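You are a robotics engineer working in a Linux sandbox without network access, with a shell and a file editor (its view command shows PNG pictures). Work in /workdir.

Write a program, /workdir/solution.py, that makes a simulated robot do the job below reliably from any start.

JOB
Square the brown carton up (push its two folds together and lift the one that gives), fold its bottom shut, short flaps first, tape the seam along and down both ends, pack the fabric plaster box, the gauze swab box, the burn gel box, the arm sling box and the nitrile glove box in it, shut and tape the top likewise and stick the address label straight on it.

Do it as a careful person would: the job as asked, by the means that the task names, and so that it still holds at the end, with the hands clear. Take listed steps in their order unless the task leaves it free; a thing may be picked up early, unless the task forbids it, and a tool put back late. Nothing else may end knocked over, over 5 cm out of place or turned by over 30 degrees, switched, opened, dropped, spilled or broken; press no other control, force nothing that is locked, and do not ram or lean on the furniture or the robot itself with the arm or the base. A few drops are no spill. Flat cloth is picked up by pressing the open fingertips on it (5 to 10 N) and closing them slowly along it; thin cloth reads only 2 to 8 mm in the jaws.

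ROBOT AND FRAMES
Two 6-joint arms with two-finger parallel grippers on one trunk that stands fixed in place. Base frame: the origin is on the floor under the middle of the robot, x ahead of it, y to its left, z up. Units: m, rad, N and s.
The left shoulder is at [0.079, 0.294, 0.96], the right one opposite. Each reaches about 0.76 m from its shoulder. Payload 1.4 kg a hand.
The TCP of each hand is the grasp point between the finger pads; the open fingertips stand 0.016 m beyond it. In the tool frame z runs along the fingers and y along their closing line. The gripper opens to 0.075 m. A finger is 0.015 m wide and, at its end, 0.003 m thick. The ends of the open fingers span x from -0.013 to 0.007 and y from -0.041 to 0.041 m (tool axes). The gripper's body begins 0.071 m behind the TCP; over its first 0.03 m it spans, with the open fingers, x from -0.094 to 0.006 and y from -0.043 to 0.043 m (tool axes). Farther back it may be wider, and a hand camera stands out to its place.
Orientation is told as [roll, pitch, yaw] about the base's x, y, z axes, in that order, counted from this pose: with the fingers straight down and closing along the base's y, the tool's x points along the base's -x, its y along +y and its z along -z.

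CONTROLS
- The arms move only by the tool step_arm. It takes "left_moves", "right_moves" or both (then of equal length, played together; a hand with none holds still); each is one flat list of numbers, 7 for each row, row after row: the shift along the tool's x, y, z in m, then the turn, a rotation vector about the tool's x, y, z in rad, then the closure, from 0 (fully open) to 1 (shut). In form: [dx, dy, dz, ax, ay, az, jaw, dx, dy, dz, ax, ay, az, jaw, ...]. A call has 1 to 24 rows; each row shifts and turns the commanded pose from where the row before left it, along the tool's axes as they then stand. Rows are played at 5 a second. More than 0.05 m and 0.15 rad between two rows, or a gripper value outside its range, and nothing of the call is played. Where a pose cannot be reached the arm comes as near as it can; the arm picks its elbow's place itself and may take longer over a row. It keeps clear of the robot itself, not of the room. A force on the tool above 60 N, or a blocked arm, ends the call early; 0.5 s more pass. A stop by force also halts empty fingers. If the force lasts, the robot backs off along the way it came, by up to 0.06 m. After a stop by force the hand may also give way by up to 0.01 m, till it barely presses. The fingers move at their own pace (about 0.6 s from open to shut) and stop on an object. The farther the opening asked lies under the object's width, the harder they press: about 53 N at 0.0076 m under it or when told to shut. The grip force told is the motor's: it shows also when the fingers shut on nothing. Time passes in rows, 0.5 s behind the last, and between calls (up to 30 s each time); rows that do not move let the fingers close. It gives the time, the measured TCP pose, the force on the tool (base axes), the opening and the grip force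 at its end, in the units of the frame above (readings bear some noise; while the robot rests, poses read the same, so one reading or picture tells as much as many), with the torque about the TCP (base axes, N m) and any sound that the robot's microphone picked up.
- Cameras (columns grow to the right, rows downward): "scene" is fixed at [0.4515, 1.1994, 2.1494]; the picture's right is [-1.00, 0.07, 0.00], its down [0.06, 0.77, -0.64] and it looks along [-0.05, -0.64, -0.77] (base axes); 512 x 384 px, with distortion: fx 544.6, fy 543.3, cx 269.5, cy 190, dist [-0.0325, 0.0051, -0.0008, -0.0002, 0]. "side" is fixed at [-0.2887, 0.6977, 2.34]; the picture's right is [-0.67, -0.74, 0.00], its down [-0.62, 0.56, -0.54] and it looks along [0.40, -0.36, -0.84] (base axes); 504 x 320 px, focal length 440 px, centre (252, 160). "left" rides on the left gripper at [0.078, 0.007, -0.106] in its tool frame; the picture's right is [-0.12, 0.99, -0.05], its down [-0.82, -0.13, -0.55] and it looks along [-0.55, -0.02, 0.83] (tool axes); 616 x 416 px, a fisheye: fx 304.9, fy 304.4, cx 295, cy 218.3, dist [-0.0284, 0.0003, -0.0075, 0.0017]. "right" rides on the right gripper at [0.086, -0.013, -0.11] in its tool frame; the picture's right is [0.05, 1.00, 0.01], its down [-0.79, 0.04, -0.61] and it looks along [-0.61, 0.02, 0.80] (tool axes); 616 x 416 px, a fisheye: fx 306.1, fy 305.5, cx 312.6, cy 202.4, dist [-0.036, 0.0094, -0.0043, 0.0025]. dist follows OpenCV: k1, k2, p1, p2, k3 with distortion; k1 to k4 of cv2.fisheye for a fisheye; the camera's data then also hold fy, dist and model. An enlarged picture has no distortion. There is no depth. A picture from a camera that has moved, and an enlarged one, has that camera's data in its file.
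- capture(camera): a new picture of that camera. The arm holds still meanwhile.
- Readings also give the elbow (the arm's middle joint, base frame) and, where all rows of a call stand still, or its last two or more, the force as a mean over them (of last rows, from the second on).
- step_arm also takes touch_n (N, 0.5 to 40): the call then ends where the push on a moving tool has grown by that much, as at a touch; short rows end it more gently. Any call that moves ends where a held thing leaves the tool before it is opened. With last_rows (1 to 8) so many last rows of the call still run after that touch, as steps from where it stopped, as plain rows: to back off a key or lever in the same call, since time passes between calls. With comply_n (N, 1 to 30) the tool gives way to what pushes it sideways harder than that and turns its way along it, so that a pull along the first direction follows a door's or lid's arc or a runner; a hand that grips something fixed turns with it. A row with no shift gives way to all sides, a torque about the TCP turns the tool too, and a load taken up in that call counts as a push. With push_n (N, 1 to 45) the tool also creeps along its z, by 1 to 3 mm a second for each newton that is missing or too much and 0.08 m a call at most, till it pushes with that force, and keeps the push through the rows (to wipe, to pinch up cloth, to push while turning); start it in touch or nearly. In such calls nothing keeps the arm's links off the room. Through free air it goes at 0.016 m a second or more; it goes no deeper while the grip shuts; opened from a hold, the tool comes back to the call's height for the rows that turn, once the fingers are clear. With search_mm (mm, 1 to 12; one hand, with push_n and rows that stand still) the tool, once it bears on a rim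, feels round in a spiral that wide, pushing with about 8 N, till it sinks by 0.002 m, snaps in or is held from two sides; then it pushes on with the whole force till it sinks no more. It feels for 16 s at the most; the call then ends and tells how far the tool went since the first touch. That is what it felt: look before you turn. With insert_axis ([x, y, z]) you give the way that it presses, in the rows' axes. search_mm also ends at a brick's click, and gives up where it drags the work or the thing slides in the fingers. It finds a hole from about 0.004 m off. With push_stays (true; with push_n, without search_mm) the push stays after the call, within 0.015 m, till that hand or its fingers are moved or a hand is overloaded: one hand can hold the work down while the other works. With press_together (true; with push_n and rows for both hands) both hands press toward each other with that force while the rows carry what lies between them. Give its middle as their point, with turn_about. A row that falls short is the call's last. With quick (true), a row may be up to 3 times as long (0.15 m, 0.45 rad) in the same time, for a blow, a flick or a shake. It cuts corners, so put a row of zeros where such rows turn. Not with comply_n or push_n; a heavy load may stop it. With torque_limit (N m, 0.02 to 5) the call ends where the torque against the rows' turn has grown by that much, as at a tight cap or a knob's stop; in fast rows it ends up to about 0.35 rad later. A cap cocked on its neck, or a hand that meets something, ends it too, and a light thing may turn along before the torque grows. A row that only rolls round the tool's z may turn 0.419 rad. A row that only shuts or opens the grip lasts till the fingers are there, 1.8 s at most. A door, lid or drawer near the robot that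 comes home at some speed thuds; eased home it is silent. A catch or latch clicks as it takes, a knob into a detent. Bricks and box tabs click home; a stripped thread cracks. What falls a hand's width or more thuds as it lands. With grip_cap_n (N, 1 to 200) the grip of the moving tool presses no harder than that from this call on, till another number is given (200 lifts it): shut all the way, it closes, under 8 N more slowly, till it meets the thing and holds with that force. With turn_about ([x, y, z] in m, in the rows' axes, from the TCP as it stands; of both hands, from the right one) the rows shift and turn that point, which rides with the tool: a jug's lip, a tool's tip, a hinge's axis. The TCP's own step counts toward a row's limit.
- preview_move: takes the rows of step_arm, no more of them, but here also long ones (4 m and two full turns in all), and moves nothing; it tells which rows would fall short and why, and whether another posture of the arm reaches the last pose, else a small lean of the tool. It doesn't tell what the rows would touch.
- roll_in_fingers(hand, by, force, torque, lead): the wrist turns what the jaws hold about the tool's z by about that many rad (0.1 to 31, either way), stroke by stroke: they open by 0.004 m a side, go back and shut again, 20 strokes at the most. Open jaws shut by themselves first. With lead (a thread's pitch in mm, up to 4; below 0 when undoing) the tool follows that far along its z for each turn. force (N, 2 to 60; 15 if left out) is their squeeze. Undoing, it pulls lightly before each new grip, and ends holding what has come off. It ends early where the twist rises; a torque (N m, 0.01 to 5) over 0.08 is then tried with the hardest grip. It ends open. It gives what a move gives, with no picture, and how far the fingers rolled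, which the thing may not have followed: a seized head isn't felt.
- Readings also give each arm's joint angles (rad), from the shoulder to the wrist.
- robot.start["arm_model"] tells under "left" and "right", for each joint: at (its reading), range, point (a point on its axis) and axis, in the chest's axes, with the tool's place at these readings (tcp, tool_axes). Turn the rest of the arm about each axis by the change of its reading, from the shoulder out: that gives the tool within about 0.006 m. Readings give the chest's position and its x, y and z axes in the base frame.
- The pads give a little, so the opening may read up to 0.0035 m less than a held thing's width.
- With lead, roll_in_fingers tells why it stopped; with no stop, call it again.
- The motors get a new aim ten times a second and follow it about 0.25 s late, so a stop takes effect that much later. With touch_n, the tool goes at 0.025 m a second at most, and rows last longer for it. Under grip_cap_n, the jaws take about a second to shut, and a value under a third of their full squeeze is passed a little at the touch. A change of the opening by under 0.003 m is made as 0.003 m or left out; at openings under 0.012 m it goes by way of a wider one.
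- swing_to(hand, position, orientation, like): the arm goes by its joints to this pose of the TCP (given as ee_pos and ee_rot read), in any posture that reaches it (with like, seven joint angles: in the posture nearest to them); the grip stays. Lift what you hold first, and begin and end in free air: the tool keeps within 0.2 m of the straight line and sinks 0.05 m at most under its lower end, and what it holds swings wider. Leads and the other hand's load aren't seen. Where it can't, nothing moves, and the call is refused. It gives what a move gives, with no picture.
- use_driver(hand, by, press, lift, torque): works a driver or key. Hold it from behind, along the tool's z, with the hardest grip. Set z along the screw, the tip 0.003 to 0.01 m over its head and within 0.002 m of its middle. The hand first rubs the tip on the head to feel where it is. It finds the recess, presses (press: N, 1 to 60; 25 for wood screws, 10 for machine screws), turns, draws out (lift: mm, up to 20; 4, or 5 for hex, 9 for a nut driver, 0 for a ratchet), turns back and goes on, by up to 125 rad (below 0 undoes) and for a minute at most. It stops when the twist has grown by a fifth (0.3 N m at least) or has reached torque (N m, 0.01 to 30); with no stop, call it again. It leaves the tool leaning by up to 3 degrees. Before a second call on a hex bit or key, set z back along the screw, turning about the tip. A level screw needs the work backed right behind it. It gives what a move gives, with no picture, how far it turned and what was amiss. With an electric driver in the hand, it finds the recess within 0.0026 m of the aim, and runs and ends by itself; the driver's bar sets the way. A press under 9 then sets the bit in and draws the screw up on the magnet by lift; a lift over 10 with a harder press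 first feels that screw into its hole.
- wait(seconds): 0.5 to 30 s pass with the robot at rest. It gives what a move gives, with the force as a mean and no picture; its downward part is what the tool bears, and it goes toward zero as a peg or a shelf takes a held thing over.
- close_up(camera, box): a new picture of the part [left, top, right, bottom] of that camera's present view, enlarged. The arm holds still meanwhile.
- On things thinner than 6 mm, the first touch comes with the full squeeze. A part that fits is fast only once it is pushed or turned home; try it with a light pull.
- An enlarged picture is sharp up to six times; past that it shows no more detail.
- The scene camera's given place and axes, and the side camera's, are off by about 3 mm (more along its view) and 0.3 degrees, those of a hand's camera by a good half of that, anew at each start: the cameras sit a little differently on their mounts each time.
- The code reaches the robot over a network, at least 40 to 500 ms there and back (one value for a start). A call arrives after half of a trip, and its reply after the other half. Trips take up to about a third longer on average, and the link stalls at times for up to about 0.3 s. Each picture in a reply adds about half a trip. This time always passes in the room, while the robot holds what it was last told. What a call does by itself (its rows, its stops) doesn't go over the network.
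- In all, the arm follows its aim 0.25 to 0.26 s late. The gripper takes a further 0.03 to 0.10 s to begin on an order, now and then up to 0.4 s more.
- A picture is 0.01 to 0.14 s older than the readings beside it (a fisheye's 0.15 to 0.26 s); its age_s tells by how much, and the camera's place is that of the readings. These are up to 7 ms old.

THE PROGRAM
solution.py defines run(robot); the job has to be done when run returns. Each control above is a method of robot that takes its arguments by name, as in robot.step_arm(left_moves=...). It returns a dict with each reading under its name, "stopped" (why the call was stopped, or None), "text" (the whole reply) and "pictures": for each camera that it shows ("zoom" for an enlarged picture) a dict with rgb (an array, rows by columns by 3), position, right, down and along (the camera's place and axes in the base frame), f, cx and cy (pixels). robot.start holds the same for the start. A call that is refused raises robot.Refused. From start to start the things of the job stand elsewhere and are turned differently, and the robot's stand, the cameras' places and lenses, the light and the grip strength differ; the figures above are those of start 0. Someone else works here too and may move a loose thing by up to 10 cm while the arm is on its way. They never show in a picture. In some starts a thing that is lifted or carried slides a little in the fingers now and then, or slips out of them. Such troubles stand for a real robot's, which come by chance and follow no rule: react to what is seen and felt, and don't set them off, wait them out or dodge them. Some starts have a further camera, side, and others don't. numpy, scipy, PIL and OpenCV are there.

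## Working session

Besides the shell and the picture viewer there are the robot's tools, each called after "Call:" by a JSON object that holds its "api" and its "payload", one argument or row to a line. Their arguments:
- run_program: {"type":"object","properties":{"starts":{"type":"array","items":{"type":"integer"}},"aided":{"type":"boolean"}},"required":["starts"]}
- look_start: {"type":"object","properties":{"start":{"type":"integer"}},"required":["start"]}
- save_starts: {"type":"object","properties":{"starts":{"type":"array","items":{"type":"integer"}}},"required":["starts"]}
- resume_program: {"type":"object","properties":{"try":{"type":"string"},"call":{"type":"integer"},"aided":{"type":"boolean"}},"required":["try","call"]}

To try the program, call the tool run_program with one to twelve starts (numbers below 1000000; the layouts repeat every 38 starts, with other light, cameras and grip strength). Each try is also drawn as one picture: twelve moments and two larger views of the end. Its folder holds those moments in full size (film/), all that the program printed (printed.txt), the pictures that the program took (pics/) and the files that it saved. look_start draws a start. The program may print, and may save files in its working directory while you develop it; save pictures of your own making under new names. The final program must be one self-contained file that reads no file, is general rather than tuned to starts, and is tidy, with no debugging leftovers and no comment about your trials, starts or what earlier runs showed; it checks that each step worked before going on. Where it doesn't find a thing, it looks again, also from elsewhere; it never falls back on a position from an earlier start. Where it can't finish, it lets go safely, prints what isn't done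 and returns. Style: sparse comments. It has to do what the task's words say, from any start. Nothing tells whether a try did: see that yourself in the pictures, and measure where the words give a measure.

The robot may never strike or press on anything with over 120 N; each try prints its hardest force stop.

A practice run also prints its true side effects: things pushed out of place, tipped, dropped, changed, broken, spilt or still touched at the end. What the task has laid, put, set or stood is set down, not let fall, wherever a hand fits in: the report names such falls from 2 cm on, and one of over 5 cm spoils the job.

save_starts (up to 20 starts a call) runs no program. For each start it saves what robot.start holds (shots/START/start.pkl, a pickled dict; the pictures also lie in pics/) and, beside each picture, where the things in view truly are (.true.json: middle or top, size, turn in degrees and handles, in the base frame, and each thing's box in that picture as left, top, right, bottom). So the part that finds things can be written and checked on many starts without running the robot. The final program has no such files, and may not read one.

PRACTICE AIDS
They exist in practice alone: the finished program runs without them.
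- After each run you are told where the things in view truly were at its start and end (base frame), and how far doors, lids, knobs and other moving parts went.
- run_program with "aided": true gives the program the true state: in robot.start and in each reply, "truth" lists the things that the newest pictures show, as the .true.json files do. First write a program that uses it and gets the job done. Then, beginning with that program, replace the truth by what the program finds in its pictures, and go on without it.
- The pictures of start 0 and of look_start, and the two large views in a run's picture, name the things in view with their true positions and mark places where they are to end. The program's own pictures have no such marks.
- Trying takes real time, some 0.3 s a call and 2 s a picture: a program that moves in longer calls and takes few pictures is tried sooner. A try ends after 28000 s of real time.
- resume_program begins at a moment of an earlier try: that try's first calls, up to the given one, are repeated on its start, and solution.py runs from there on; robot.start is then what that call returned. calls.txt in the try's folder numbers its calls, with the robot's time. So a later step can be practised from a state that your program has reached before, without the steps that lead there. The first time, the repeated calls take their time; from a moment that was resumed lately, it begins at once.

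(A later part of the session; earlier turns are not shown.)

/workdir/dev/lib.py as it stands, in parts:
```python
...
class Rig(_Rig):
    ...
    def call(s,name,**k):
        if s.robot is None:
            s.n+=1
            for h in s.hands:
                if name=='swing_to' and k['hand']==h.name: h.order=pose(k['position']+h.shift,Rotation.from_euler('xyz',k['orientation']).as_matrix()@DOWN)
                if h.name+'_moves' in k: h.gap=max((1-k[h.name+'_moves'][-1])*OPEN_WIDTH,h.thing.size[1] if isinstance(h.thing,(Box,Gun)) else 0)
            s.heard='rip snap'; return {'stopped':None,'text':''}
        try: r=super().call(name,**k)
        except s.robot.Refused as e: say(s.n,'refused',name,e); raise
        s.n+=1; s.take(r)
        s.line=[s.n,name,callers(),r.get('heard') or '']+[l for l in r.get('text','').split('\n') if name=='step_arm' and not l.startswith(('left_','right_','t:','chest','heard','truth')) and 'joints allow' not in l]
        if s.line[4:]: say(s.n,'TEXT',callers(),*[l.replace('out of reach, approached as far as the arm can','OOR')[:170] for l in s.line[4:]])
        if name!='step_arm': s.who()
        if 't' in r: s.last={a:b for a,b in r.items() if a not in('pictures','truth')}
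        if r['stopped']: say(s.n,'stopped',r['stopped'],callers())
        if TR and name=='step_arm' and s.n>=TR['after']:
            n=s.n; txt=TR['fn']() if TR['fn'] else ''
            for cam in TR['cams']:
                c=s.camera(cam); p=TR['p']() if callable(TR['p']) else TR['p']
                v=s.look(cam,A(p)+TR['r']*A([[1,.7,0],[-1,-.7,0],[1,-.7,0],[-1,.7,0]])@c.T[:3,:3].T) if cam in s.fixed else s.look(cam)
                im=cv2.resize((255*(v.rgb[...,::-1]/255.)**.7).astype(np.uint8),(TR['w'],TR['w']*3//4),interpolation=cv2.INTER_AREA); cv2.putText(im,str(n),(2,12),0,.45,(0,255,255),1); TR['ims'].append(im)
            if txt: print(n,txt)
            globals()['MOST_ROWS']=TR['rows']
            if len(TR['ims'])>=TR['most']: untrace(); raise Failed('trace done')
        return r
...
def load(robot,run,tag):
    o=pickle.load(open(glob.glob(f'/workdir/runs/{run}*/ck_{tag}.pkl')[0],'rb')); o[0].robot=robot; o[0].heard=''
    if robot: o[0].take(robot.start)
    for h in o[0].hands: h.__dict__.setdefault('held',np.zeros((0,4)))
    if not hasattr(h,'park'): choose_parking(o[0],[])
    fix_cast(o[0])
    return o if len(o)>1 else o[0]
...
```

Call:
{"api": "run_program", "payload": {
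  "starts": [38,43,45,57,60,71],
  "aided": true
}}

```text
start 38: the program ran to its end; ended at 855 s after 457 calls; force stops 0; side effects: none; picture: runs/087_start38/film.png
truly, at the start (base frame, m): brown carton middle [0.415, 0.091, 0.74], turned -69.0 degrees; fabric plaster box middle [0.446, 0.379, 0.75], turned -99.0 degrees; brown carton inside top [0.373, 0.074, 0.817], turned -69.0 degrees; gauze swab box middle [0.354, 0.388, 0.756], turned 35.0 degrees; burn gel box middle [0.478, -0.474, 0.752], turned 118.0 degrees; arm sling box middle [0.714, -0.366, 0.752], turned 98.0 degrees; nitrile glove box middle [0.36, 0.313, 0.753], turned -158.0 degrees; address label middle [0.546, 0.411, 0.813], turned -58.0 degrees; brown carton left bottom flap middle [0.323, 0.093, 0.747], turned to 0.0 degrees (shut 90.0, open 0.0); brown carton left wall middle [0.402, 0.124, 0.747], turned to 2.0 degrees (shut 90.0, open 0.0); brown carton left top flap middle [0.481, 0.155, 0.747], turned to 0.0 degrees (shut 90.0, open 0.0); brown carton front bottom flap middle [0.332, 0.059, 0.74], turned to 0.0 degrees (shut 90.0, open 0.0); brown carton front top flap middle [0.498, 0.123, 0.74], turned to 0.0 degrees (shut 90.0, open 0.0); brown carton right bottom flap middle [0.403, -0.112, 0.741], turned to -0.0 degrees (shut 90.0, open 0.0); label feeder middle [0.576, 0.43, 0.775], turned -58.0 degrees; red tape gun middle [0.559, -0.209, 0.767], turned -37.0 degrees
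truly, at the end (base frame, m): brown carton middle [0.503, 0.118, 0.864], turned -163.0 degrees; fabric plaster box middle [0.446, 0.379, 0.75], turned -99.0 degrees; brown carton inside top [0.526, 0.044, 0.909], turned -163.0 degrees; gauze swab box middle [0.354, 0.388, 0.756], turned 35.0 degrees; burn gel box middle [0.478, -0.474, 0.752], turned 118.0 degrees; arm sling box middle [0.731, -0.3, 0.752], turned 99.0 degrees; nitrile glove box middle [0.36, 0.313, 0.753], turned -158.0 degrees; address label middle [0.546, 0.411, 0.813], turned -58.0 degrees; red tape gun middle [0.65, -0.318, 0.767], turned 100.0 degrees; brown carton back wall middle [0.542, -0.031, 0.864], turned to 92.5 degrees (shut 90.0, open 0.0); brown carton back top flap middle [0.542, -0.03, 0.775], turned to 0.5 degrees (shut 90.0, open 0.0); brown carton back bottom flap middle [0.531, 0.006, 0.915], turned to 90.1 degrees (shut 90.0, open 0.0); brown carton right wall middle [0.416, 0.01, 0.864], turned to 87.5 degrees (shut 90.0, open 0.0); brown carton right bottom flap middle [0.453, 0.02, 0.911], turned to 90.0 degrees (shut 90.0, open 0.0); brown carton right top flap middle [0.416, 0.01, 0.779], turned to -0.0 degrees (shut 90.0, open 0.0); brown carton left bottom flap middle [0.592, 0.067, 0.911], turned to 90.0 degrees (shut 90.0, open 0.0)
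truly, parts that move: brown carton left bottom flap turns from 90 (shut) to 0 (open) degrees: 0 at the start, 0 to 132 on the way, 90 at the end; brown carton left wall turns from 90 (shut) to 0 (open) degrees: 2 at the start, 2 to 135 on the way, 87.5 at the end; brown carton left top flap turns from 90 (shut) to 0 (open) degrees: 0 at the start, 0 to 0 on the way, 0 at the end; brown carton front bottom flap turns from 90 (shut) to 0 (open) degrees: 0 at the start, 0 to 90.3 on the way, 90.3 at the end; brown carton front top flap turns from 90 (shut) to 0 (open) degrees: 0 at the start, -0.8 to 1.2 on the way, -0.6 at the end; brown carton right bottom flap turns from 90 (shut) to 0 (open) degrees: -0 at the start, -0 to 139.5 on the way, 90 at the end; brown carton back bottom flap turns from 90 (shut) to 0 (open) degrees: 0 at the start, -13 to 90.3 on the way, 90.1 at the end; brown carton back wall turns from 90 (shut) to 0 (open) degrees: 178 at the start, 45 to 178 on the way, 92.5 at the end
trouble: the arm sling box is no longer where it was
  95 confirm:174<shove:77<draw_nearer:91<passes:80<bring_within_reach:98<pe
trouble: the tape gun is no longer where it was
  164 confirm:174<take:41<fetch:116<ready_gun:115<persist:35
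trouble: a move was stopped: a pose was out of reach
  448 withdraw:173<tape_seam:166<persist:35
FAILED tape the bottom 457 a move was stopped: stopped in row 9 (right hand): the held thing left the tool; the commanded pose is now the measured one travel:139<hover:162<lay:56<put_down:134<let_go:155<persist:39

start 43: the program ran to its end; ended at 398 s after 258 calls; force stops 0; side effects: none; picture: runs/087_start43/film.png
truly, at the start (base frame, m): brown carton middle [0.34, 0.115, 0.743], turned -87.0 degrees; fabric plaster box middle [0.282, 0.278, 0.753], turned -79.0 degrees; brown carton inside top [0.295, 0.113, 0.82], turned -87.0 degrees; gauze swab box middle [0.27, 0.375, 0.759], turned 160.0 degrees; burn gel box middle [0.428, 0.427, 0.755], turned 177.0 degrees; arm sling box middle [0.329, -0.408, 0.755], turned 79.0 degrees; nitrile glove box middle [0.424, -0.453, 0.756], turned 149.0 degrees; address label middle [0.48, 0.331, 0.816], turned -84.0 degrees; brown carton left wall middle [0.338, 0.15, 0.749], turned to 2.0 degrees (shut 90.0, open 0.0); label feeder middle [0.515, 0.335, 0.779], turned -84.0 degrees; brown carton left bottom flap middle [0.253, 0.146, 0.749], turned to 0.0 degrees (shut 90.0, open 0.0); brown carton left top flap middle [0.423, 0.154, 0.749], turned to 0.0 degrees (shut 90.0, open 0.0); red tape gun middle [0.449, -0.278, 0.77], turned 0.0 degrees; brown carton front bottom flap middle [0.251, 0.111, 0.743], turned to 0.0 degrees (shut 90.0, open 0.0); brown carton front top flap middle [0.429, 0.119, 0.743], turned to 0.0 degrees (shut 90.0, open 0.0); brown carton right bottom flap middle [0.264, -0.074, 0.745], turned to -0.0 degrees (shut 90.0, open 0.0)
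truly, at the end (base frame, m): brown carton middle [0.341, -0.136, 0.843], turned -34.0 degrees; fabric plaster box middle [0.282, 0.278, 0.753], turned -79.0 degrees; brown carton inside top [0.374, -0.212, 0.876], turned -34.0 degrees; gauze swab box middle [0.27, 0.375, 0.759], turned 160.0 degrees; burn gel box middle [0.428, 0.427, 0.755], turned 177.0 degrees; arm sling box middle [0.329, -0.408, 0.755], turned 79.0 degrees; nitrile glove box middle [0.348, -0.525, 0.756], turned 165.0 degrees; address label middle [0.48, 0.331, 0.816], turned -84.0 degrees; brown carton left bottom flap middle [0.318, -0.223, 0.946], turned to -0.0 degrees (shut 90.0, open 0.0); brown carton back bottom flap middle [0.421, -0.297, 0.847], turned to -5.1 degrees (shut 90.0, open 0.0); brown carton front bottom flap middle [0.292, -0.21, 0.843], turned to 0.3 degrees (shut 90.0, open 0.0); brown carton left wall middle [0.366, -0.152, 0.946], turned to 64.8 degrees (shut 90.0, open 0.0); brown carton right bottom flap middle [0.396, -0.276, 0.744], turned to 0.9 degrees (shut 90.0, open 0.0); brown carton back wall middle [0.468, -0.222, 0.846], turned to 115.2 degrees (shut 90.0, open 0.0); red tape gun middle [0.527, -0.402, 0.77], turned 60.0 degrees
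truly, parts that move: brown carton left wall turns from 90 (shut) to 0 (open) degrees: 2 at the start, 2 to 135 on the way, 64.8 at the end; brown carton left bottom flap turns from 90 (shut) to 0 (open) degrees: 0 at the start, 0 to 0 on the way, -0 at the end; brown carton left top flap turns from 90 (shut) to 0 (open) degrees: 0 at the start, -0.8 to 0 on the way, -0.8 at the end; brown carton front bottom flap turns from 90 (shut) to 0 (open) degrees: 0 at the start, 0 to 0.3 on the way, 0.3 at the end; brown carton front top flap turns from 90 (shut) to 0 (open) degrees: 0 at the start, 0 to 1.3 on the way, 1.3 at the end; brown carton right bottom flap turns from 90 (shut) to 0 (open) degrees: -0 at the start, -0.1 to 0.9 on the way, 0.9 at the end; brown carton right wall turns from 90 (shut) to 0 (open) degrees: 2 at the start, 2 to 135 on the way, 82.8 at the end; brown carton back bottom flap turns from 90 (shut) to 0 (open) degrees: 0 at the start, -19.7 to 0.5 on the way, -5.1 at the end
trouble: a move was stopped: stopped in row 8 (right hand): the held thing left the tool; the commanded pose is now the measured one
  162 stand_up:173<stand:207<persist:35
trouble: the carton is not to be found
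  207 seek:165<find:168<persist:33
trouble: the carton is not to be found
  251 seek:165<find:168<persist:33
FAILED stand the carton up 258 the carton is not to be found seek:165<find:168<persist:33

start 45: the program ran to its end; ended at 1000 s after 500 calls; force stops 0; side effects: rc plasters broken; rc burn gel broken; picture: runs/087_start45/film.png
truly, at the start (base frame, m): fabric plaster box middle [0.423, 0.232, 0.754], turned 72.0 degrees; brown carton inside top [0.417, -0.127, 0.82], turned -105.0 degrees; gauze swab box middle [0.554, 0.086, 0.759], turned -166.0 degrees; burn gel box middle [0.46, 0.008, 0.755], turned -170.0 degrees; arm sling box middle [0.259, -0.61, 0.755], turned 101.0 degrees; nitrile glove box middle [0.37, -0.638, 0.756], turned -172.0 degrees; address label middle [0.644, 0.067, 0.816], turned -105.0 degrees; red tape gun middle [0.399, -0.492, 0.77], turned -40.0 degrees; brown carton right bottom flap middle [0.332, -0.296, 0.746], turned to -0.0 degrees (shut 90.0, open 0.0); brown carton back bottom flap middle [0.337, -0.261, 0.752], turned to 0.0 degrees (shut 90.0, open 0.0); brown carton right wall middle [0.414, -0.317, 0.746], turned to 2.0 degrees (shut 90.0, open 0.0); brown carton back wall middle [0.423, -0.283, 0.752], turned to 178.0 degrees (shut 90.0, open 0.0); brown carton back top flap middle [0.509, -0.305, 0.752], turned to 0.0 degrees (shut 90.0, open 0.0)
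truly, at the end (base frame, m): brown carton middle [0.496, -0.164, 0.794], turned -81.0 degrees; fabric plaster box middle [0.426, 0.228, 0.754], turned 73.0 degrees; brown carton inside top [0.421, -0.176, 0.749], turned -81.0 degrees; gauze swab box middle [0.554, 0.086, 0.759], turned -166.0 degrees; burn gel box middle [0.448, -0.121, 0.763], turned -89.0 degrees; arm sling box middle [0.259, -0.61, 0.755], turned 101.0 degrees; nitrile glove box middle [0.37, -0.638, 0.756], turned -172.0 degrees; address label middle [0.644, 0.067, 0.816], turned -105.0 degrees; brown carton right top flap middle [0.438, -0.289, 0.879], turned to 0.0 degrees (shut 90.0, open 0.0); brown carton back top flap middle [0.345, -0.193, 0.883], turned to -1.4 degrees (shut 90.0, open 0.0); brown carton right wall middle [0.438, -0.289, 0.794], turned to 87.8 degrees (shut 90.0, open 0.0); brown carton back wall middle [0.345, -0.193, 0.794], turned to 92.2 degrees (shut 90.0, open 0.0); red tape gun middle [0.498, -0.648, 0.77], turned -107.0 degrees; brown carton right bottom flap middle [0.431, -0.251, 0.747], turned to 89.9 degrees (shut 90.0, open 0.0)
truly, parts that move: brown carton right bottom flap turns from 90 (shut) to 0 (open) degrees: -0 at the start, -0 to 134.9 on the way, 89.9 at the end; brown carton back bottom flap turns from 90 (shut) to 0 (open) degrees: 0 at the start, -8.6 to 90.3 on the way, 90.2 at the end; brown carton right wall turns from 90 (shut) to 0 (open) degrees: 2 at the start, 2 to 89 on the way, 87.8 at the end; brown carton back wall turns from 90 (shut) to 0 (open) degrees: 178 at the start, 45 to 178 on the way, 92.2 at the end; brown carton back top flap turns from 90 (shut) to 0 (open) degrees: 0 at the start, -11.6 to 2.5 on the way, -1.4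 at the end; brown carton front bottom flap turns from 90 (shut) to 0 (open) degrees: 0 at the start, -1.2 to 90.3 on the way, 90.2 at the end; brown carton left bottom flap turns from 90 (shut) to 0 (open) degrees: 0 at the start, 0 to 126.5 on the way, 89.9 at the end; brown carton left wall turns from 90 (shut) to 0 (open) degrees: 2 at the start, 2 to 135 on the way, 87.8 at the end
trouble: the fabric plaster box was not gripped
  447 take:44<fetch:116<bring:124<pack_one:34<persist:35
trouble: the fabric plaster box was not gripped
  471 take:44<fetch:116<bring:124<pack_one:34<persist:35
trouble: the fabric plaster box was not gripped
  493 take:44<fetch:116<bring:124<pack_one:34<persist:35
FAILED pack the boxes 500 the fabric plaster box was not gripped take:44<fetch:116<bring:124<pack_one:34<persist:35

start 57: the program ran to its end; ended at 1173 s after 698 calls; force stops 0; side effects: none; picture: runs/087_start57/film.png
truly, at the start (base frame, m): brown carton middle [0.376, -0.001, 0.743], turned -98.0 degrees; fabric plaster box middle [0.458, 0.245, 0.754], turned -146.0 degrees; brown carton inside top [0.332, 0.005, 0.819], turned -98.0 degrees; gauze swab box middle [0.356, 0.166, 0.76], turned -32.0 degrees; burn gel box middle [0.407, -0.564, 0.756], turned 115.0 degrees; arm sling box middle [0.353, 0.29, 0.756], turned -57.0 degrees; nitrile glove box middle [0.184, -0.506, 0.757], turned 165.0 degrees; address label middle [0.574, 0.154, 0.816], turned -75.0 degrees; red tape gun middle [0.339, -0.373, 0.77], turned 1.0 degrees; brown carton right bottom flap middle [0.266, -0.173, 0.745], turned to -0.0 degrees (shut 90.0, open 0.0); brown carton right wall middle [0.35, -0.185, 0.745], turned to 2.0 degrees (shut 90.0, open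 0.0); brown carton right top flap middle [0.434, -0.196, 0.745], turned to -0.0 degrees (shut 90.0, open 0.0); brown carton back bottom flap middle [0.267, -0.137, 0.752], turned to 0.0 degrees (shut 90.0, open 0.0); brown carton back wall middle [0.355, -0.15, 0.752], turned to 178.0 degrees (shut 90.0, open 0.0); brown carton back top flap middle [0.443, -0.162, 0.752], turned to 0.0 degrees (shut 90.0, open 0.0)
truly, at the end (base frame, m): brown carton middle [0.411, -0.061, 0.793], turned -51.0 degrees; arm sling box middle [0.334, -0.121, 0.796], turned 40.0 degrees; address label middle [0.574, 0.154, 0.816], turned -75.0 degrees; red tape gun middle [0.289, -0.583, 0.77], turned -135.0 degrees; brown carton back top flap middle [0.29, -0.161, 0.882], turned to -4.5 degrees (shut 90.0, open 0.0); brown carton back wall middle [0.292, -0.159, 0.793], turned to 90.7 degrees (shut 90.0, open 0.0); brown carton right top flap middle [0.398, -0.168, 0.846], turned to 81.1 degrees (shut 90.0, open 0.0); brown carton right wall middle [0.422, -0.197, 0.793], turned to 89.3 degrees (shut 90.0, open 0.0)
truly, parts that move: brown carton right bottom flap turns from 90 (shut) to 0 (open) degrees: -0 at the start, -0 to 151 on the way, 89.9 at the end; brown carton right wall turns from 90 (shut) to 0 (open) degrees: 2 at the start, 2 to 91.7 on the way, 89.3 at the end; brown carton right top flap turns from 90 (shut) to 0 (open) degrees: -0 at the start, -0 to 125.3 on the way, 81.1 at the end; brown carton back bottom flap turns from 90 (shut) to 0 (open) degrees: 0 at the start, -15.8 to 90.3 on the way, 90 at the end; brown carton back wall turns from 90 (shut) to 0 (open) degrees: 178 at the start, 45 to 178 on the way, 90.7 at the end; brown carton back top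 flap turns from 90 (shut) to 0 (open) degrees: 0 at the start, -16.3 to 1.3 on the way, -4.5 at the end; brown carton front bottom flap turns from 90 (shut) to 0 (open) degrees: 0 at the start, -6.2 to 90.3 on the way, 90 at the end; brown carton left bottom flap turns from 90 (shut) to 0 (open) degrees: 0 at the start, 0 to 130.1 on the way, 89.7 at the end
trouble: there is no room to fold the near flap
  654 edge_way:66<fold_long_flaps:116<persist:35
trouble: a flap was not gripped
  679 pinch_card:187<fold_long_flaps:108<persist:35
trouble: there is no room to take hold of the far flap
  692 far_flap_way:87<fold_long_flaps:104<persist:35
FAILED fold the top's long flaps 698 there is no room to take hold of the far flap far_flap_way:87<fold_long_flaps:104<persist:35

start 60: the program ran to its end; ended at 215 s after 155 calls; force stops 0; side effects: none; picture: runs/087_start60/film.png
truly, at the start (base frame, m): brown carton middle [0.374, -0.124, 0.74], turned -80.0 degrees; fabric plaster box middle [0.355, 0.177, 0.75], turned 96.0 degrees; brown carton inside top [0.33, -0.132, 0.817], turned -80.0 degrees; gauze swab box middle [0.529, -0.646, 0.756], turned 6.0 degrees; burn gel box middle [0.416, 0.137, 0.752], turned -87.0 degrees; arm sling box middle [0.274, -0.534, 0.752], turned -139.0 degrees; nitrile glove box middle [0.425, 0.265, 0.753], turned -35.0 degrees; address label middle [0.654, 0.164, 0.813], turned -92.0 degrees; red tape gun middle [0.423, -0.438, 0.767], turned -59.0 degrees; brown carton right bottom flap middle [0.323, -0.321, 0.741], turned to -0.0 degrees (shut 90.0, open 0.0); brown carton back bottom flap middle [0.313, -0.287, 0.748], turned to 0.0 degrees (shut 90.0, open 0.0); brown carton back wall middle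 [0.4, -0.271, 0.748], turned to 178.0 degrees (shut 90.0, open 0.0); brown carton back top flap middle [0.488, -0.256, 0.748], turned to 0.0 degrees (shut 90.0, open 0.0)
truly, at the end (base frame, m): brown carton middle [0.384, -0.205, 0.739], turned -86.0 degrees; fabric plaster box middle [0.355, 0.177, 0.75], turned 96.0 degrees; brown carton inside top [0.339, -0.208, 0.816], turned -86.0 degrees; gauze swab box middle [0.251, -0.671, 0.756], turned -91.0 degrees; burn gel box middle [0.416, 0.137, 0.752], turned -87.0 degrees; arm sling box middle [0.274, -0.534, 0.752], turned -139.0 degrees; nitrile glove box middle [0.425, 0.265, 0.753], turned -35.0 degrees; address label middle [0.654, 0.164, 0.813], turned -92.0 degrees; brown carton back bottom flap middle [0.296, -0.219, 0.893], turned to 0.0 degrees (shut 90.0, open 0.0); brown carton left bottom flap middle [0.291, -0.103, 0.816], turned to 0.0 degrees (shut 90.0, open 0.0); brown carton back wall middle [0.384, -0.212, 0.893], turned to 92.9 degrees (shut 90.0, open 0.0); brown carton left wall middle [0.376, -0.097, 0.816], turned to 87.1 degrees (shut 90.0, open 0.0); brown carton back top flap middle [0.473, -0.205, 0.893], turned to 0.0 degrees (shut 90.0, open 0.0); brown carton front bottom flap middle [0.295, -0.211, 0.74], turned to 0.8 degrees (shut 90.0, open 0.0); brown carton right bottom flap middle [0.308, -0.326, 0.816], turned to -0.0 degrees (shut 90.0, open 0.0); brown carton left top flap middle [0.46, -0.09, 0.816], turned to 0.0 degrees (shut 90.0, open 0.0)
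truly, parts that move: brown carton right bottom flap turns from 90 (shut) to 0 (open) degrees: -0 at the start, -0 to -0 on the way, -0 at the end; brown carton back bottom flap turns from 90 (shut) to 0 (open) degrees: 0 at the start, 0 to 0 on the way, 0 at the end; brown carton back wall turns from 90 (shut) to 0 (open) degrees: 178 at the start, 45 to 178 on the way, 92.9 at the end; brown carton back top flap turns from 90 (shut) to 0 (open) degrees: 0 at the start, 0 to 0 on the way, 0 at the end; brown carton front bottom flap turns from 90 (shut) to 0 (open) degrees: 0 at the start, 0 to 0.8 on the way, 0.8 at the end; brown carton left bottom flap turns from 90 (shut) to 0 (open) degrees: 0 at the start, 0 to 0 on the way, 0 at the end; brown carton left wall turns from 90 (shut) to 0 (open) degrees: 2 at the start, 2 to 135 on the way, 87.1 at the end; brown carton left top flap turns from 90 (shut) to 0 (open) degrees: 0 at the start, 0 to 0 on the way, 0 at the end
trouble: a move was stopped: a pose was out of reach
  149 travel:139<hover:162<reach:167<stand_up:172<stand:207<persist:35
FAILED stand the carton up 153 a move was stopped: a pose was out of reach withdraw:173<let_go:152<persist:39

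start 71: the program ran to its end; ended at 1411 s after 882 calls; force stops 0; side effects: rc carton front top is still touched; rc gun is still touched; picture: runs/087_start71/film.png
truly, at the start (base frame, m): brown carton middle [0.418, -0.03, 0.749], turned -96.0 degrees; fabric plaster box middle [0.413, 0.238, 0.76], turned 52.0 degrees; brown carton inside top [0.374, -0.025, 0.826], turned -96.0 degrees; gauze swab box middle [0.488, -0.535, 0.766], turned -67.0 degrees; burn gel box middle [0.501, 0.316, 0.762], turned 159.0 degrees; arm sling box middle [0.512, 0.19, 0.762], turned -2.0 degrees; nitrile glove box middle [0.262, -0.494, 0.763], turned 91.0 degrees; address label middle [0.638, 0.149, 0.822], turned -68.0 degrees; red tape gun middle [0.407, -0.371, 0.776], turned -9.0 degrees; brown carton right bottom flap middle [0.315, -0.205, 0.752], turned to -0.0 degrees (shut 90.0, open 0.0); brown carton right wall middle [0.4, -0.214, 0.752], turned to 2.0 degrees (shut 90.0, open 0.0); brown carton back bottom flap middle [0.315, -0.17, 0.758], turned to 0.0 degrees (shut 90.0, open 0.0); brown carton back wall middle [0.403, -0.179, 0.758], turned to 178.0 degrees (shut 90.0, open 0.0); brown carton back top flap middle [0.492, -0.188, 0.758], turned to 0.0 degrees (shut 90.0, open 0.0)
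truly, at the end (base frame, m): brown carton middle [0.477, -0.077, 0.8], turned -64.0 degrees; fabric plaster box middle [0.423, -0.054, 0.767], turned 106.0 degrees; gauze swab box middle [0.363, -0.09, 0.773], turned 106.0 degrees; burn gel box middle [0.402, -0.174, 0.769], turned -74.0 degrees; arm sling box middle [0.398, -0.125, 0.801], turned 29.0 degrees; nitrile glove box middle [0.462, -0.14, 0.77], turned -54.0 degrees; address label middle [0.638, 0.149, 0.822], turned -68.0 degrees; brown carton left top flap middle [0.377, -0.045, 0.847], turned to 90.0 degrees (shut 90.0, open 0.0); red tape gun middle [0.323, 0.053, 0.992], turned -65.0 degrees; brown carton front top flap middle [0.442, -0.093, 0.85], turned to 90.3 degrees (shut 90.0, open 0.0); brown carton left wall middle [0.36, -0.011, 0.8], turned to 88.4 degrees (shut 90.0, open 0.0); brown carton back top flap middle [0.374, -0.13, 0.85], turned to 90.3 degrees (shut 90.0, open 0.0); brown carton front bottom flap middle [0.442, -0.093, 0.749], turned to 90.0 degrees (shut 90.0, open 0.0); brown carton right top flap middle [0.44, -0.179, 0.847], turned to 90.0 degrees (shut 90.0, open 0.0); brown carton back wall middle [0.34, -0.147, 0.8], turned to 91.6 degrees (shut 90.0, open 0.0); brown carton back bottom flap middle [0.374, -0.13, 0.749], turned to 90.0 degrees (shut 90.0, open 0.0)
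truly, parts that move: brown carton right bottom flap turns from 90 (shut) to 0 (open) degrees: -0 at the start, -0 to 133.2 on the way, 89.7 at the end; brown carton right wall turns from 90 (shut) to 0 (open) degrees: 2 at the start, 2 to 89.5 on the way, 88.4 at the end; brown carton back bottom flap turns from 90 (shut) to 0 (open) degrees: 0 at the start, -12.4 to 90.3 on the way, 90 at the end; brown carton back wall turns from 90 (shut) to 0 (open) degrees: 178 at the start, 45 to 178 on the way, 91.6 at the end; brown carton back top flap turns from 90 (shut) to 0 (open) degrees: 0 at the start, -11.9 to 90.3 on the way, 90.3 at the end; brown carton front bottom flap turns from 90 (shut) to 0 (open) degrees: 0 at the start, -1.2 to 90.3 on the way, 90 at the end; brown carton left bottom flap turns from 90 (shut) to 0 (open) degrees: 0 at the start, 0 to 132.4 on the way, 89.7 at the end; brown carton left wall turns from 90 (shut) to 0 (open) degrees: 2 at the start, 2 to 135 on the way, 88.4 at the end
trouble: a move was stopped: a pose was out of reach
  332 hover:78<tape_seam:162<persist:35
trouble: a move was stopped: a pose was out of reach
  878 hover:78<tape_seam:162<persist:35
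FAILED tape the top 882 a move was stopped: a pose was out of reach withdraw:173<let_go:152<persist:39
```

```bash
cd /workdir
sort -k3 -n /tmp/mem.txt | tail -1; cd runs/087_start45; grep -v "SEE carton" log.txt | cut -c1-150 | sed -n '1,200p' | awk '/^==/||$1>380||/TEXT|SOUND/' | grep -v "^== [0-6] "; grep "take:4[3-9]\|lay:6" who.txt | tail -14 | sed 's/step_arm //;s/<[^ ]*//' | cut -c1-100
```

```text
layout 43,-17,10 44,-9,40 43,-17,10 43,-14,25 49,-65,-105
77 SOUND crack
== 7 fold the bottom's long flaps call 194 t=385 real 393 cpu 52
== 8 tape the bottom call 241 t=493 real 509 cpu 54
349 SOUND snap
== 9 make room call 369 t=726 real 793 cpu 59
== 10 turn the carton over call 369 t=726 real 793 cpu 59
== 11 pack the boxes call 408 t=824 real 867 cpu 64
415 SEE burn ge confirm:172<take:41 siri 48/41 d 1,-1,-1/2 ERR [-6 -2  0]/0 tilt0
428 SEE burn ge see_held:181<lay:57 scsiri 60/19 d -2,4,0/0(2,0) ERR [-3 -2 -1]/-1 tilt17
== 12 pack the boxes call 436 t=884 real 912 cpu 67
442 SEE fabric  confirm:172<take:41 le 78/23 d 1,0,0/0 ERR [-5 -2  1]/0 tilt0
447 SOUND crack
447 TROUBLE the fabric plaster box was not gripped take:44<fetch:116<bring:124<pack_one:34<persist:35
465 SEE fabric  confirm:172<take:41 le 54/20 d 0,1,0/0 ERR [-8  0  1]/0 tilt0
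471 TROUBLE the fabric plaster box was not gripped take:44<fetch:116<bring:124<pack_one:34<persist:35
489 SEE fabric  confirm:172<take:41 le 54/19 d -2,-2,0/1 ERR [-9 -1  1]/0 tilt0
493 TROUBLE the fabric plaster box was not gripped take:44<fetch:116<bring:124<pack_one:34<persist:35
FAILED the fabric plaster box was not gripped take:44<fetch:116<bring:124<pack_one:34<persist:35 
366 lay:60  r[ 493 -599  770] g21.7 F[-0.2 -0.1  0.8] e[ 1  2 -1]
367 lay:62  r[ 492 -596  765] g21.7 F[-0.1  0.2 -0.2] e[ 2 -2  4]
368 lay:63  r[ 492 -596  766] g51.7 F[-0.1  0.2 -0.2] e[ 2 -2  3]
369 withdraw:173  r[ 493 -590  824] g51.7 F[-0.1  0.6 -0.2] e[ 0 -4  5]
421 take:43  r[530 178 761] g27.7 F[ 0.1 -0.1 -0.8] e[2 3 5]
422 take:46  r[528 175 768] g27.0 F[ 0.4  0.2 -1.4] e[ 4  5 13]
423 withdraw:173  r[529 177 789] g27.0 F[-0.3 -0.5 -1. ] e[ 3  4 16]
433 lay:60  r[ 438 -115  783] g27.0 F[ 0.2  0.3 -1.6] e[ 1  1 -1]
434 lay:62  r[ 438 -115  784] g27.0 F[ 0.2  0.3 -1.5] e[ 1  1 -1]
435 lay:63  r[ 440 -114  785] g35.7 F[ 0.6  0.5 -1.3] e[-1  0 -2]
436 withdraw:173  r[ 430 -101  961] g35.7 F[ 0.1  0.1 -0.1] e[-2  0  1]
447 take:43 crack l[416 218 763] g38.4 F[-0.3 -0.2  0. ] e[-1  2  0]
471 take:43  l[416 218 763] g37.2 F[-0.4 -0.3 -0.7] e[-2  2  0]
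493 take:43  l[416 217 763] g36.9 F[-0.  -0.4 -0.9] e[-3  2  1]sort: cannot read: /tmp/mem.txt: No such file or directory
```

```bash
cd /workdir; for r in 083_start30 087_start38 087_start43 087_start45 087_start57 087_start60 087_start71; do echo $r $(grep "take:43" runs/$r/who.txt | grep -v "tape_seam\|ready_gun" | grep -o "crack\| g[0-9.]*" ); done; python3 - <<'E'
import json,glob
for f in glob.glob('/workdir/shots/7/pics/*scene*.true.json'):
    d=json.load(open(f)); d=d if isinstance(d,list) else d.get('things',d)
    print([(t['name'][:4],t['size']) for t in d if t['name'].endswith('box')])
E
cd runs/087_start38;  grep -v "SEE carton" log.txt | cut -c1-190 | sed 's/<[a-z_<>:0-9]*//'
```

```text
083_start30 g44.9 g49.3 g31.3 g31.3 g46.2 g46.2 g47.6 g47.3 g21.8
087_start38
087_start43 g43.7
087_start45 crack g28.1 g27.7 crack g38.4 g37.2 g36.9
087_start57 g33.2 g52.4 g33.2 g52.4 g48.4 g48.4 g46.5 g46.5 g50.2
087_start60 g51.1
087_start71 g44.8 g44.8 g46.7 g50.3 g31.7 g31.8 g49.0 g48.7
[('fabr', [0.08, 0.047, 0.024]), ('gauz', [0.066, 0.051, 0.036]), ('burn', [0.089, 0.032, 0.028]), ('arm ', [0.075, 0.049, 0.028]), ('nitr', [0.075, 0.045, 0.03])]
74 SEE arm sli confirm:172 scsi 77/50 d -1,1,0/0 ERR [-4  1  1]/0 tilt0
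82 SEE arm sli seek:162 scsi 74/20 d 0,0,-1/0 ERR [-5  3  2]/0 tilt0
89 MISS arm sli confirm:172 scri 31/10 d -7,2,0/0 ERR [-26 -61   2]/0 tilt0
95 SEE arm sli seek:162 scsi 70/22 d 1,-1,-1/1 ERR [-5  3  3]/0 tilt0
95 TROUBLE the arm sling box is no longer where it was confirm:174
110 SEE fabric  review:192 scri 80/6 d 0,1,0/0 ERR [-5  0  3]/0 tilt0
118 SEE arm sli confirm:172 scsi 66/60 d 0,0,0/0 ERR [-5  3  3]/0 tilt0
126 SEE arm sli seek:162 scsi 68/44 d -1,2,-1/0 ERR [-5  3  3]/0 tilt0
131 SEE arm sli confirm:172 scsi 68/61 d 0,-1,0/0 ERR [-5  3  2]/0 tilt0
139 SEE arm sli seek:162 scsi 67/43 d -1,2,-1/0 ERR [-5  3  3]/0 tilt0
146 SEE arm sli confirm:172 scsi 68/60 d 0,-1,0/0 ERR [-5  3  2]/0 tilt0
154 SEE arm sli seek:162 scsi 67/43 d 0,0,-1/-1 ERR [-5  3  3]/0 tilt0
layout 44,0,25 44,0,45 44,-1,30 46,-1,45 57,-32,75
== 0 make room call 154 t=224 real 261 cpu 50
== 1 lay the tape gun ready call 154 t=224 real 261 cpu 50
158 MISS tape gu confirm:172 scsi 26/49 d -6,2,0/-3 ERR [13 -9  2]/2 tilt0
164 SEE tape gu seek:162 scsi 61/63 d 0,-1,0/0 ERR [-4  1  3]/0 tilt0
164 TROUBLE the tape gun is no longer where it was confirm:174
178 SEE fabric  review:192 scri 80/7 d 0,0,0/0 ERR [-6  0  3]/0 tilt0
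182 SEE tape gu confirm:172 scri 57/67 d 0,0,-1/0 ERR [-4  0  3]/0 tilt0
191 SEE tape gu see_held:181 sisc 59/47 d 0,4,-1/-1 ERR [-3  0  1]/0 tilt1
== 2 make room call 200 t=303 real 325 cpu 53
== 3 square the carton call 200 t=303 real 325 cpu 53
== 4 make room call 230 t=370 real 380 cpu 56
== 5 stand the carton up call 230 t=370 real 380 cpu 56
== 6 fold the bottom's short flaps call 249 t=417 real 418 cpu 58
== 7 fold the bottom's long flaps call 275 t=482 real 464 cpu 61
== 8 tape the bottom call 322 t=587 real 579 cpu 63
327 SEE tape gu confirm:172 sisc 55/55 d 0,1,0/0 ERR [-3  2  2]/0 tilt0
338 SEE tape gu see_held:181 sisc 45/50 d 2,-1,-1/-1 ERR [-2  0 -1]/4 tilt91
362 roll 0 True 8 calls off [ 5 -5  0]
374 roll 1 True 10 calls off [ 5 -5  1]
396 roll 1 True 19 calls off [ 5 -5  4]
414 SOUND snap
430 roll 2 False 24 calls off [ 566 -571    4]
448 TEXT withdraw:173 right hand OOR: row 2 (row 2: the arm is stretched; short by 0.012 m and 0.017 rad)
448 TROUBLE a move was stopped: a pose was out of reach withdraw:173
457 TEXT travel:139 stopped in row 9 (right hand): the held thing left the tool; the commanded pose is now the measured one
457 stopped stopped in row 9 (right hand): the held thing left the tool; the commanded pose is now the measured one travel:139
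FAILED a move was stopped: stopped in row 9 (right hand): the held thing left the tool; the commanded pose is now the measured one travel:139
```

```bash
cd /workdir; cat > dev/who <<'E'
#!/bin/sh
awk -v a=$2 -v b=$3 '$1>=a && $1<=b' /workdir/runs/$1/who.txt | grep -v "close_up\|capture" | sed 's/step_arm //;s/<[^ ]*//;s/out of reach, approached as far as the arm can/OOR/;s/\[ */[/g;s/  */ /g' | cut -c1-${4:-170}
E
chmod +x dev/who; dev/who 087_start38 394 417; dev/who 087_start38 119 121; dev/who 087_start38 446 457;  grep "SEE carton" runs/087_start38/log.txt | sed -n '$p' | cut -c1-220
```

```text
394 press:84 r[282 155 1074] g21.8 F[0.7 -0.5 7.6] e[-1 0 0]
395 press:84 rip r[277 160 1074] g21.8 F[1. -0.5 7.3] e[-1 -1 0]
396 press:84 r[275 163 1075] g21.8 F[1. -0.4 7.5] e[-1 -1 0]
397 travel:130 l[212 706 941] g0.0 F[-0.1 -0.1 -0.2] e[1 -1 1]
398 travel:139 l[436 95 960] g0.0 F[0.5 -0.1 0.5] e[0 -1 3]
399 reach:167 l[435 94 939] g0.0 F[0.5 -0.4 0.2] e[1 0 0]
400 brace:137 l[433 94 931] g0.0 F[0.1 -0.2 6.2] e[3 1 0]
401 brace:137 l[433 93 933] g0.0 F[-0.3 -0. 12.8] e[3 1 -2]
402 brace:137 l[432 92 934] g0.0 F[-0.6 -0.3 19.2] e[4 3 -3]
403 hover:78 r[255 181 1058] g21.8 F[-0.2 0.6 1.1] e[0 -1 -4]
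404 hover:79 r[254 184 1047] g21.8 F[-0.5 0.6 1.3] e[1 0 4]
405 hover:79 r[254 184 1046] g21.8 F[0.2 0.7 0.7] e[1 0 4]
406 hover:79 r[254 185 1046] g21.8 F[0.5 0.8 0.2] e[1 0 4]
407 press:84 rip r[259 182 1048] g21.8 F[-2.4 4.1 0.1] e[-1 1 1]
408 press:84 r[264 172 1036] g21.8 F[-0.9 3.4 -0.5] e[-6 18 -3]
409 press:84 r[272 161 1028] g21.8 F[-2.6 2.7 0.9] e[-5 27 -5]
410 press:84 r[288 142 1021] g21.8 F[-2.6 1.6 0.1] e[-6 38 -6]
411 press:84 r[307 120 1015] g21.8 F[-2.7 0.6 0.2] e[-7 49 -8]
412 press:84 r[327 97 1007] g21.8 F[-3.3 -0.1 0.2] e[-5 54 -7]
413 press:84 r[350 69 1033] g21.9 F[-4.9 -0. -0. ] e[-3 64 -1]
414 press:84 snap r[379 55 1052] g21.8 F[-0.6 0.4 1. ] e[-20 47 -29]
415 press:84 r[402 27 1040] g21.8 F[1.1 0.2 -0. ] e[-17 53 -23]
416 press:84 r[425 -1 1032] g21.8 F[0.4 0.2 0.2] e[-12 58 -21]
417 press:84 r[449 -27 1029] g21.8 F[0.9 0.2 0.1] e[-13 58 -22]
119 shove:78 r[676 -251 771] g0.0 F[0.9 0.6 -2.2] e[11 -4 16]
120 withdraw:173 r[678 -268 822] g0.0 F[-0.7 -0.2 0.5] e[0 1 2]
446 withdraw:173 l[450 103 964] g0.0 F[0.5 0.1 0.5] e[-1 -1 2]
447 travel:139 l[210 705 940] g0.0 F[0. 0.4 -0.9] e[2 -1 2]
448 withdraw:173 right hand OOR: row 2 (row 2: the arm is stretched; short by 0.012 m and 0.017 rad) r[780 -374 1039] g21.8 F[1. -0. 5.9] e[0 0 0]
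450 let_go:145 l[208 706 938] g0.0 F[-0. 0.3 -0.9] e[2 0 2] r[771 -372 1130] g21.8 F[-0.7 0.1 11.3] e[8 -3 -94]
451 withdraw:173 l[207 704 951] g0.0 F[-0.2 0.1 -0.4] e[2 0 1]
452 withdraw:173 r[727 -359 1159] g21.8 F[-2.7 0.1 9.6] e[17 -8 -91]
454 travel:139 l[185 500 1018] g0.0 F[0.4 0.3 -1.3] e[-1 1 2]
455 swing_to travel:138 
457 travel:139 stopped in row 9 (right hand): the held thing left the tool; the commanded pose is now the measured one r[587 -370 832] g0.0 F[-0.4 0.4 7.1] e[0 0 0]
353 SEE carton hold_long_flaps:131 scsi 50/71 d -9,-8,0/0 sh=88 bb=90 fb=89 lb=90 rb=89 ERR -4,2,3/0 sh87 
```

View /workdir/runs/087_start38/film.png

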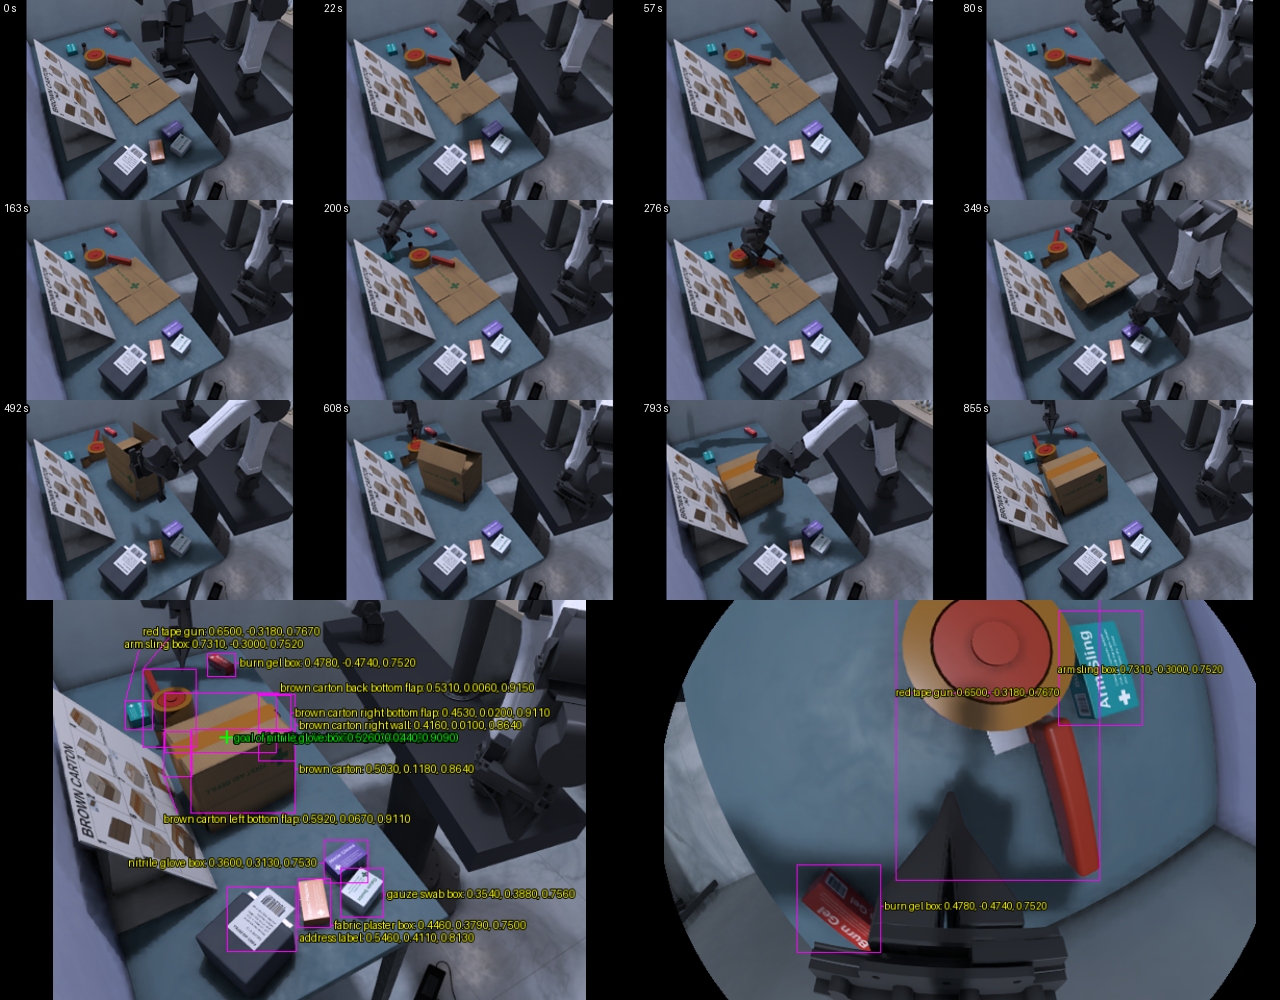

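```bash
cd /workdir; for r in 71 60 57; do grep "TEXT\|MISS\|False\|SOUND" runs/087_start$r/log.txt | cut -c1-170 | sed 's/<[a-z_<>:0-9]*//'; echo; done; dev/who 087_start71 330 332; dev/who 087_start71 876 882;  dev/who 087_start60 149 153; awk '$1>625' runs/087_start57/log.txt | grep SEE| sed 's/<[a-z_<>:0-9]*//;s/ [bflr]b=[0-9]*//g' | cut -c1-170|head -7; dev/who 087_start43 156 162
```

```text
331 TEXT brace:137 left hand OOR: row 4 (row 4: the arm would meet the other arm; short by 0.007 m and 0.017 rad)
332 TEXT hover:78 right hand OOR: row 1 (row 1: the arm would meet the other arm; short by 0.007 m and 0.017 rad)
334 TEXT let_go:145 right hand OOR: row 1 (row 1: the arm would meet the other arm; short by 0.029 m and 0.07 rad)
340 SOUND snap
462 SOUND snap
754 TEXT fold_long_flaps:111 the right forearm leant on something, up to 19 N
878 TEXT hover:78 right hand OOR: row 6 (row 6: the arm would meet the other arm; short by 0.011 m and 0.017 rad)
880 TEXT let_go:145 right hand OOR: row 1 (row 1: the arm would meet the other arm; short by 0.02 m and 0.035 rad)
882 TEXT withdraw:173 right hand OOR: row 1 (row 1: the arm would meet the other arm; short by 0.011 m and 0.017 rad)

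146 TEXT travel:139 right hand OOR: row 11 (row 11: the arm would meet the robot's body; short by 0.006 m and 0.017 rad)
149 TEXT travel:139 right hand OOR: row 1 (row 1: the arm would meet the robot's body; short by 0.02 m and 0.105 rad)
153 TEXT withdraw:173 right hand OOR: row 1 (row 1: the arm would meet the robot's body; short by 0.013 m and 0.035 rad)

124 MISS tape gu see_held:181  0/0 d 0,0,0/0 
230 TEXT fold_long_flaps:111 the right forearm leant on something, up to 30 N
231 TEXT withdraw:173 the right forearm leant on something, up to 28 N
367 SOUND snap
651 TEXT fold_long_flaps:111 the right forearm leant on something, up to 27 N

330 brace:137 l[419 -36 943] g0.0 F[-0.8 1.1 11.8] e[4 -2 -2]
331 brace:137 left hand OOR: row 4 (row 4: the arm would meet the other arm; short by 0.007 m and 0.017 rad) l[417 -36 944] g0.0 F[-1.3 1.9 18.7] e[6 -2 -3]
332 hover:78 right hand OOR: row 1 (row 1: the arm would meet the other arm; short by 0.007 m and 0.017 rad) r[276 90 1078] g21.9 F[-0.2 -0.5 3.9] e[0 0 0]
876 brace:137 l[419 -32 869] g0.0 F[0.6 -1.8 11.5] e[-1 2 -2]
877 brace:137 l[417 -31 871] g0.0 F[0.4 -1.7 18.2] e[1 2 -4]
878 hover:78 right hand OOR: row 6 (row 6: the arm would meet the other arm; short by 0.011 m and 0.017 rad) r[302 98 1008] g21.8 F[-0.2 -0.5 3.9] e[0 0 0]
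880 let_go:145 right hand OOR: row 1 (row 1: the arm would meet the other arm; short by 0.02 m and 0.035 rad) l[420 -26 859] g0.0 F[1.1 -2.2 -4.2] e[-4 -6 12] r[302 98 10
881 withdraw:173 l[416 -7 859] g0.0 F[-1.3 -2.2 -9.9] e[13 -12 47]
882 withdraw:173 right hand OOR: row 1 (row 1: the arm would meet the other arm; short by 0.011 m and 0.017 rad) r[301 101 1012] g21.8 F[-0.2 -0.5 3.9] e[0 0 0]
149 travel:139 right hand OOR: row 1 (row 1: the arm would meet the robot's body; short by 0.02 m and 0.105 rad) r[172 -85 1064] g59.6 F[0. 0. 0.] e[0 0 0]
151 let_go:145 l[191 502 1021] g0.0 F[-0.2 -0.1 0.1] e[1 0 0] r[172 -85 1063] g59.6 F[0.3 0. -0.3] e[0 0 0]
152 withdraw:173 l[190 503 1031] g0.0 F[-0.1 0.2 -0.8] e[0 -1 2]
153 withdraw:173 right hand OOR: row 1 (row 1: the arm would meet the robot's body; short by 0.013 m and 0.035 rad) r[172 -85 1062] g59.6 F[0. 0. 0.] e[0 0 0]
636 SEE carton fold_short_flaps:51 scsi 54/73 d 0,-1,0/0 sh=89 bt=-3 lt=80 rt=75 ERR -4,0,1/0 sh89 
640 SEE carton confirm:172 scle 54/44 d 0,0,1/0 sh=89 bt=-3 lt=80 rt=75 ERR -4,0,1/0 sh89 
654 SEE carton fold_long_flaps:115 scle 52/49 d 9,2,0/5 sh=88 bt=-5 ft=43 lt=84 rt=86 ERR -5,-1,0/0 sh89 
664 SEE carton 168 scsi 49/74 d -12,1,0/6 sh=89 bt=-3 ft=33 lt=82 rt=81 ERR -4,-1,0/0 sh89 
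673 SEE carton confirm:172 scle 50/47 d 0,1,1/0 sh=89 bt=-3 ft=32 lt=82 rt=81 ERR -4,0,1/0 sh89 ft=22
688 SEE carton 168 scsi 57/75 d -8,-8,0/2 sh=89 bt=-3 ft=21 lt=83 rt=81 ERR -4,0,1/0 sh89 
156 travel:139 r[210 9 948] g60.1 F[-0.1 0. -0.2] e[1 1 2]
160 travel:139 r[210 10 948] g60.1 F[-0.4 -0. 0.2] e[1 0 1]
161 reach:167 r[259 30 897] g60.1 F[-0.1 -0.1 0.3] e[0 0 1]
162 stand_up:173 stopped in row 8 (right hand): the held thing left the tool; the commanded pose is now the measured one r[278 34 940] g12.4 F[0. 0. 0.] e[0 0 0]
```

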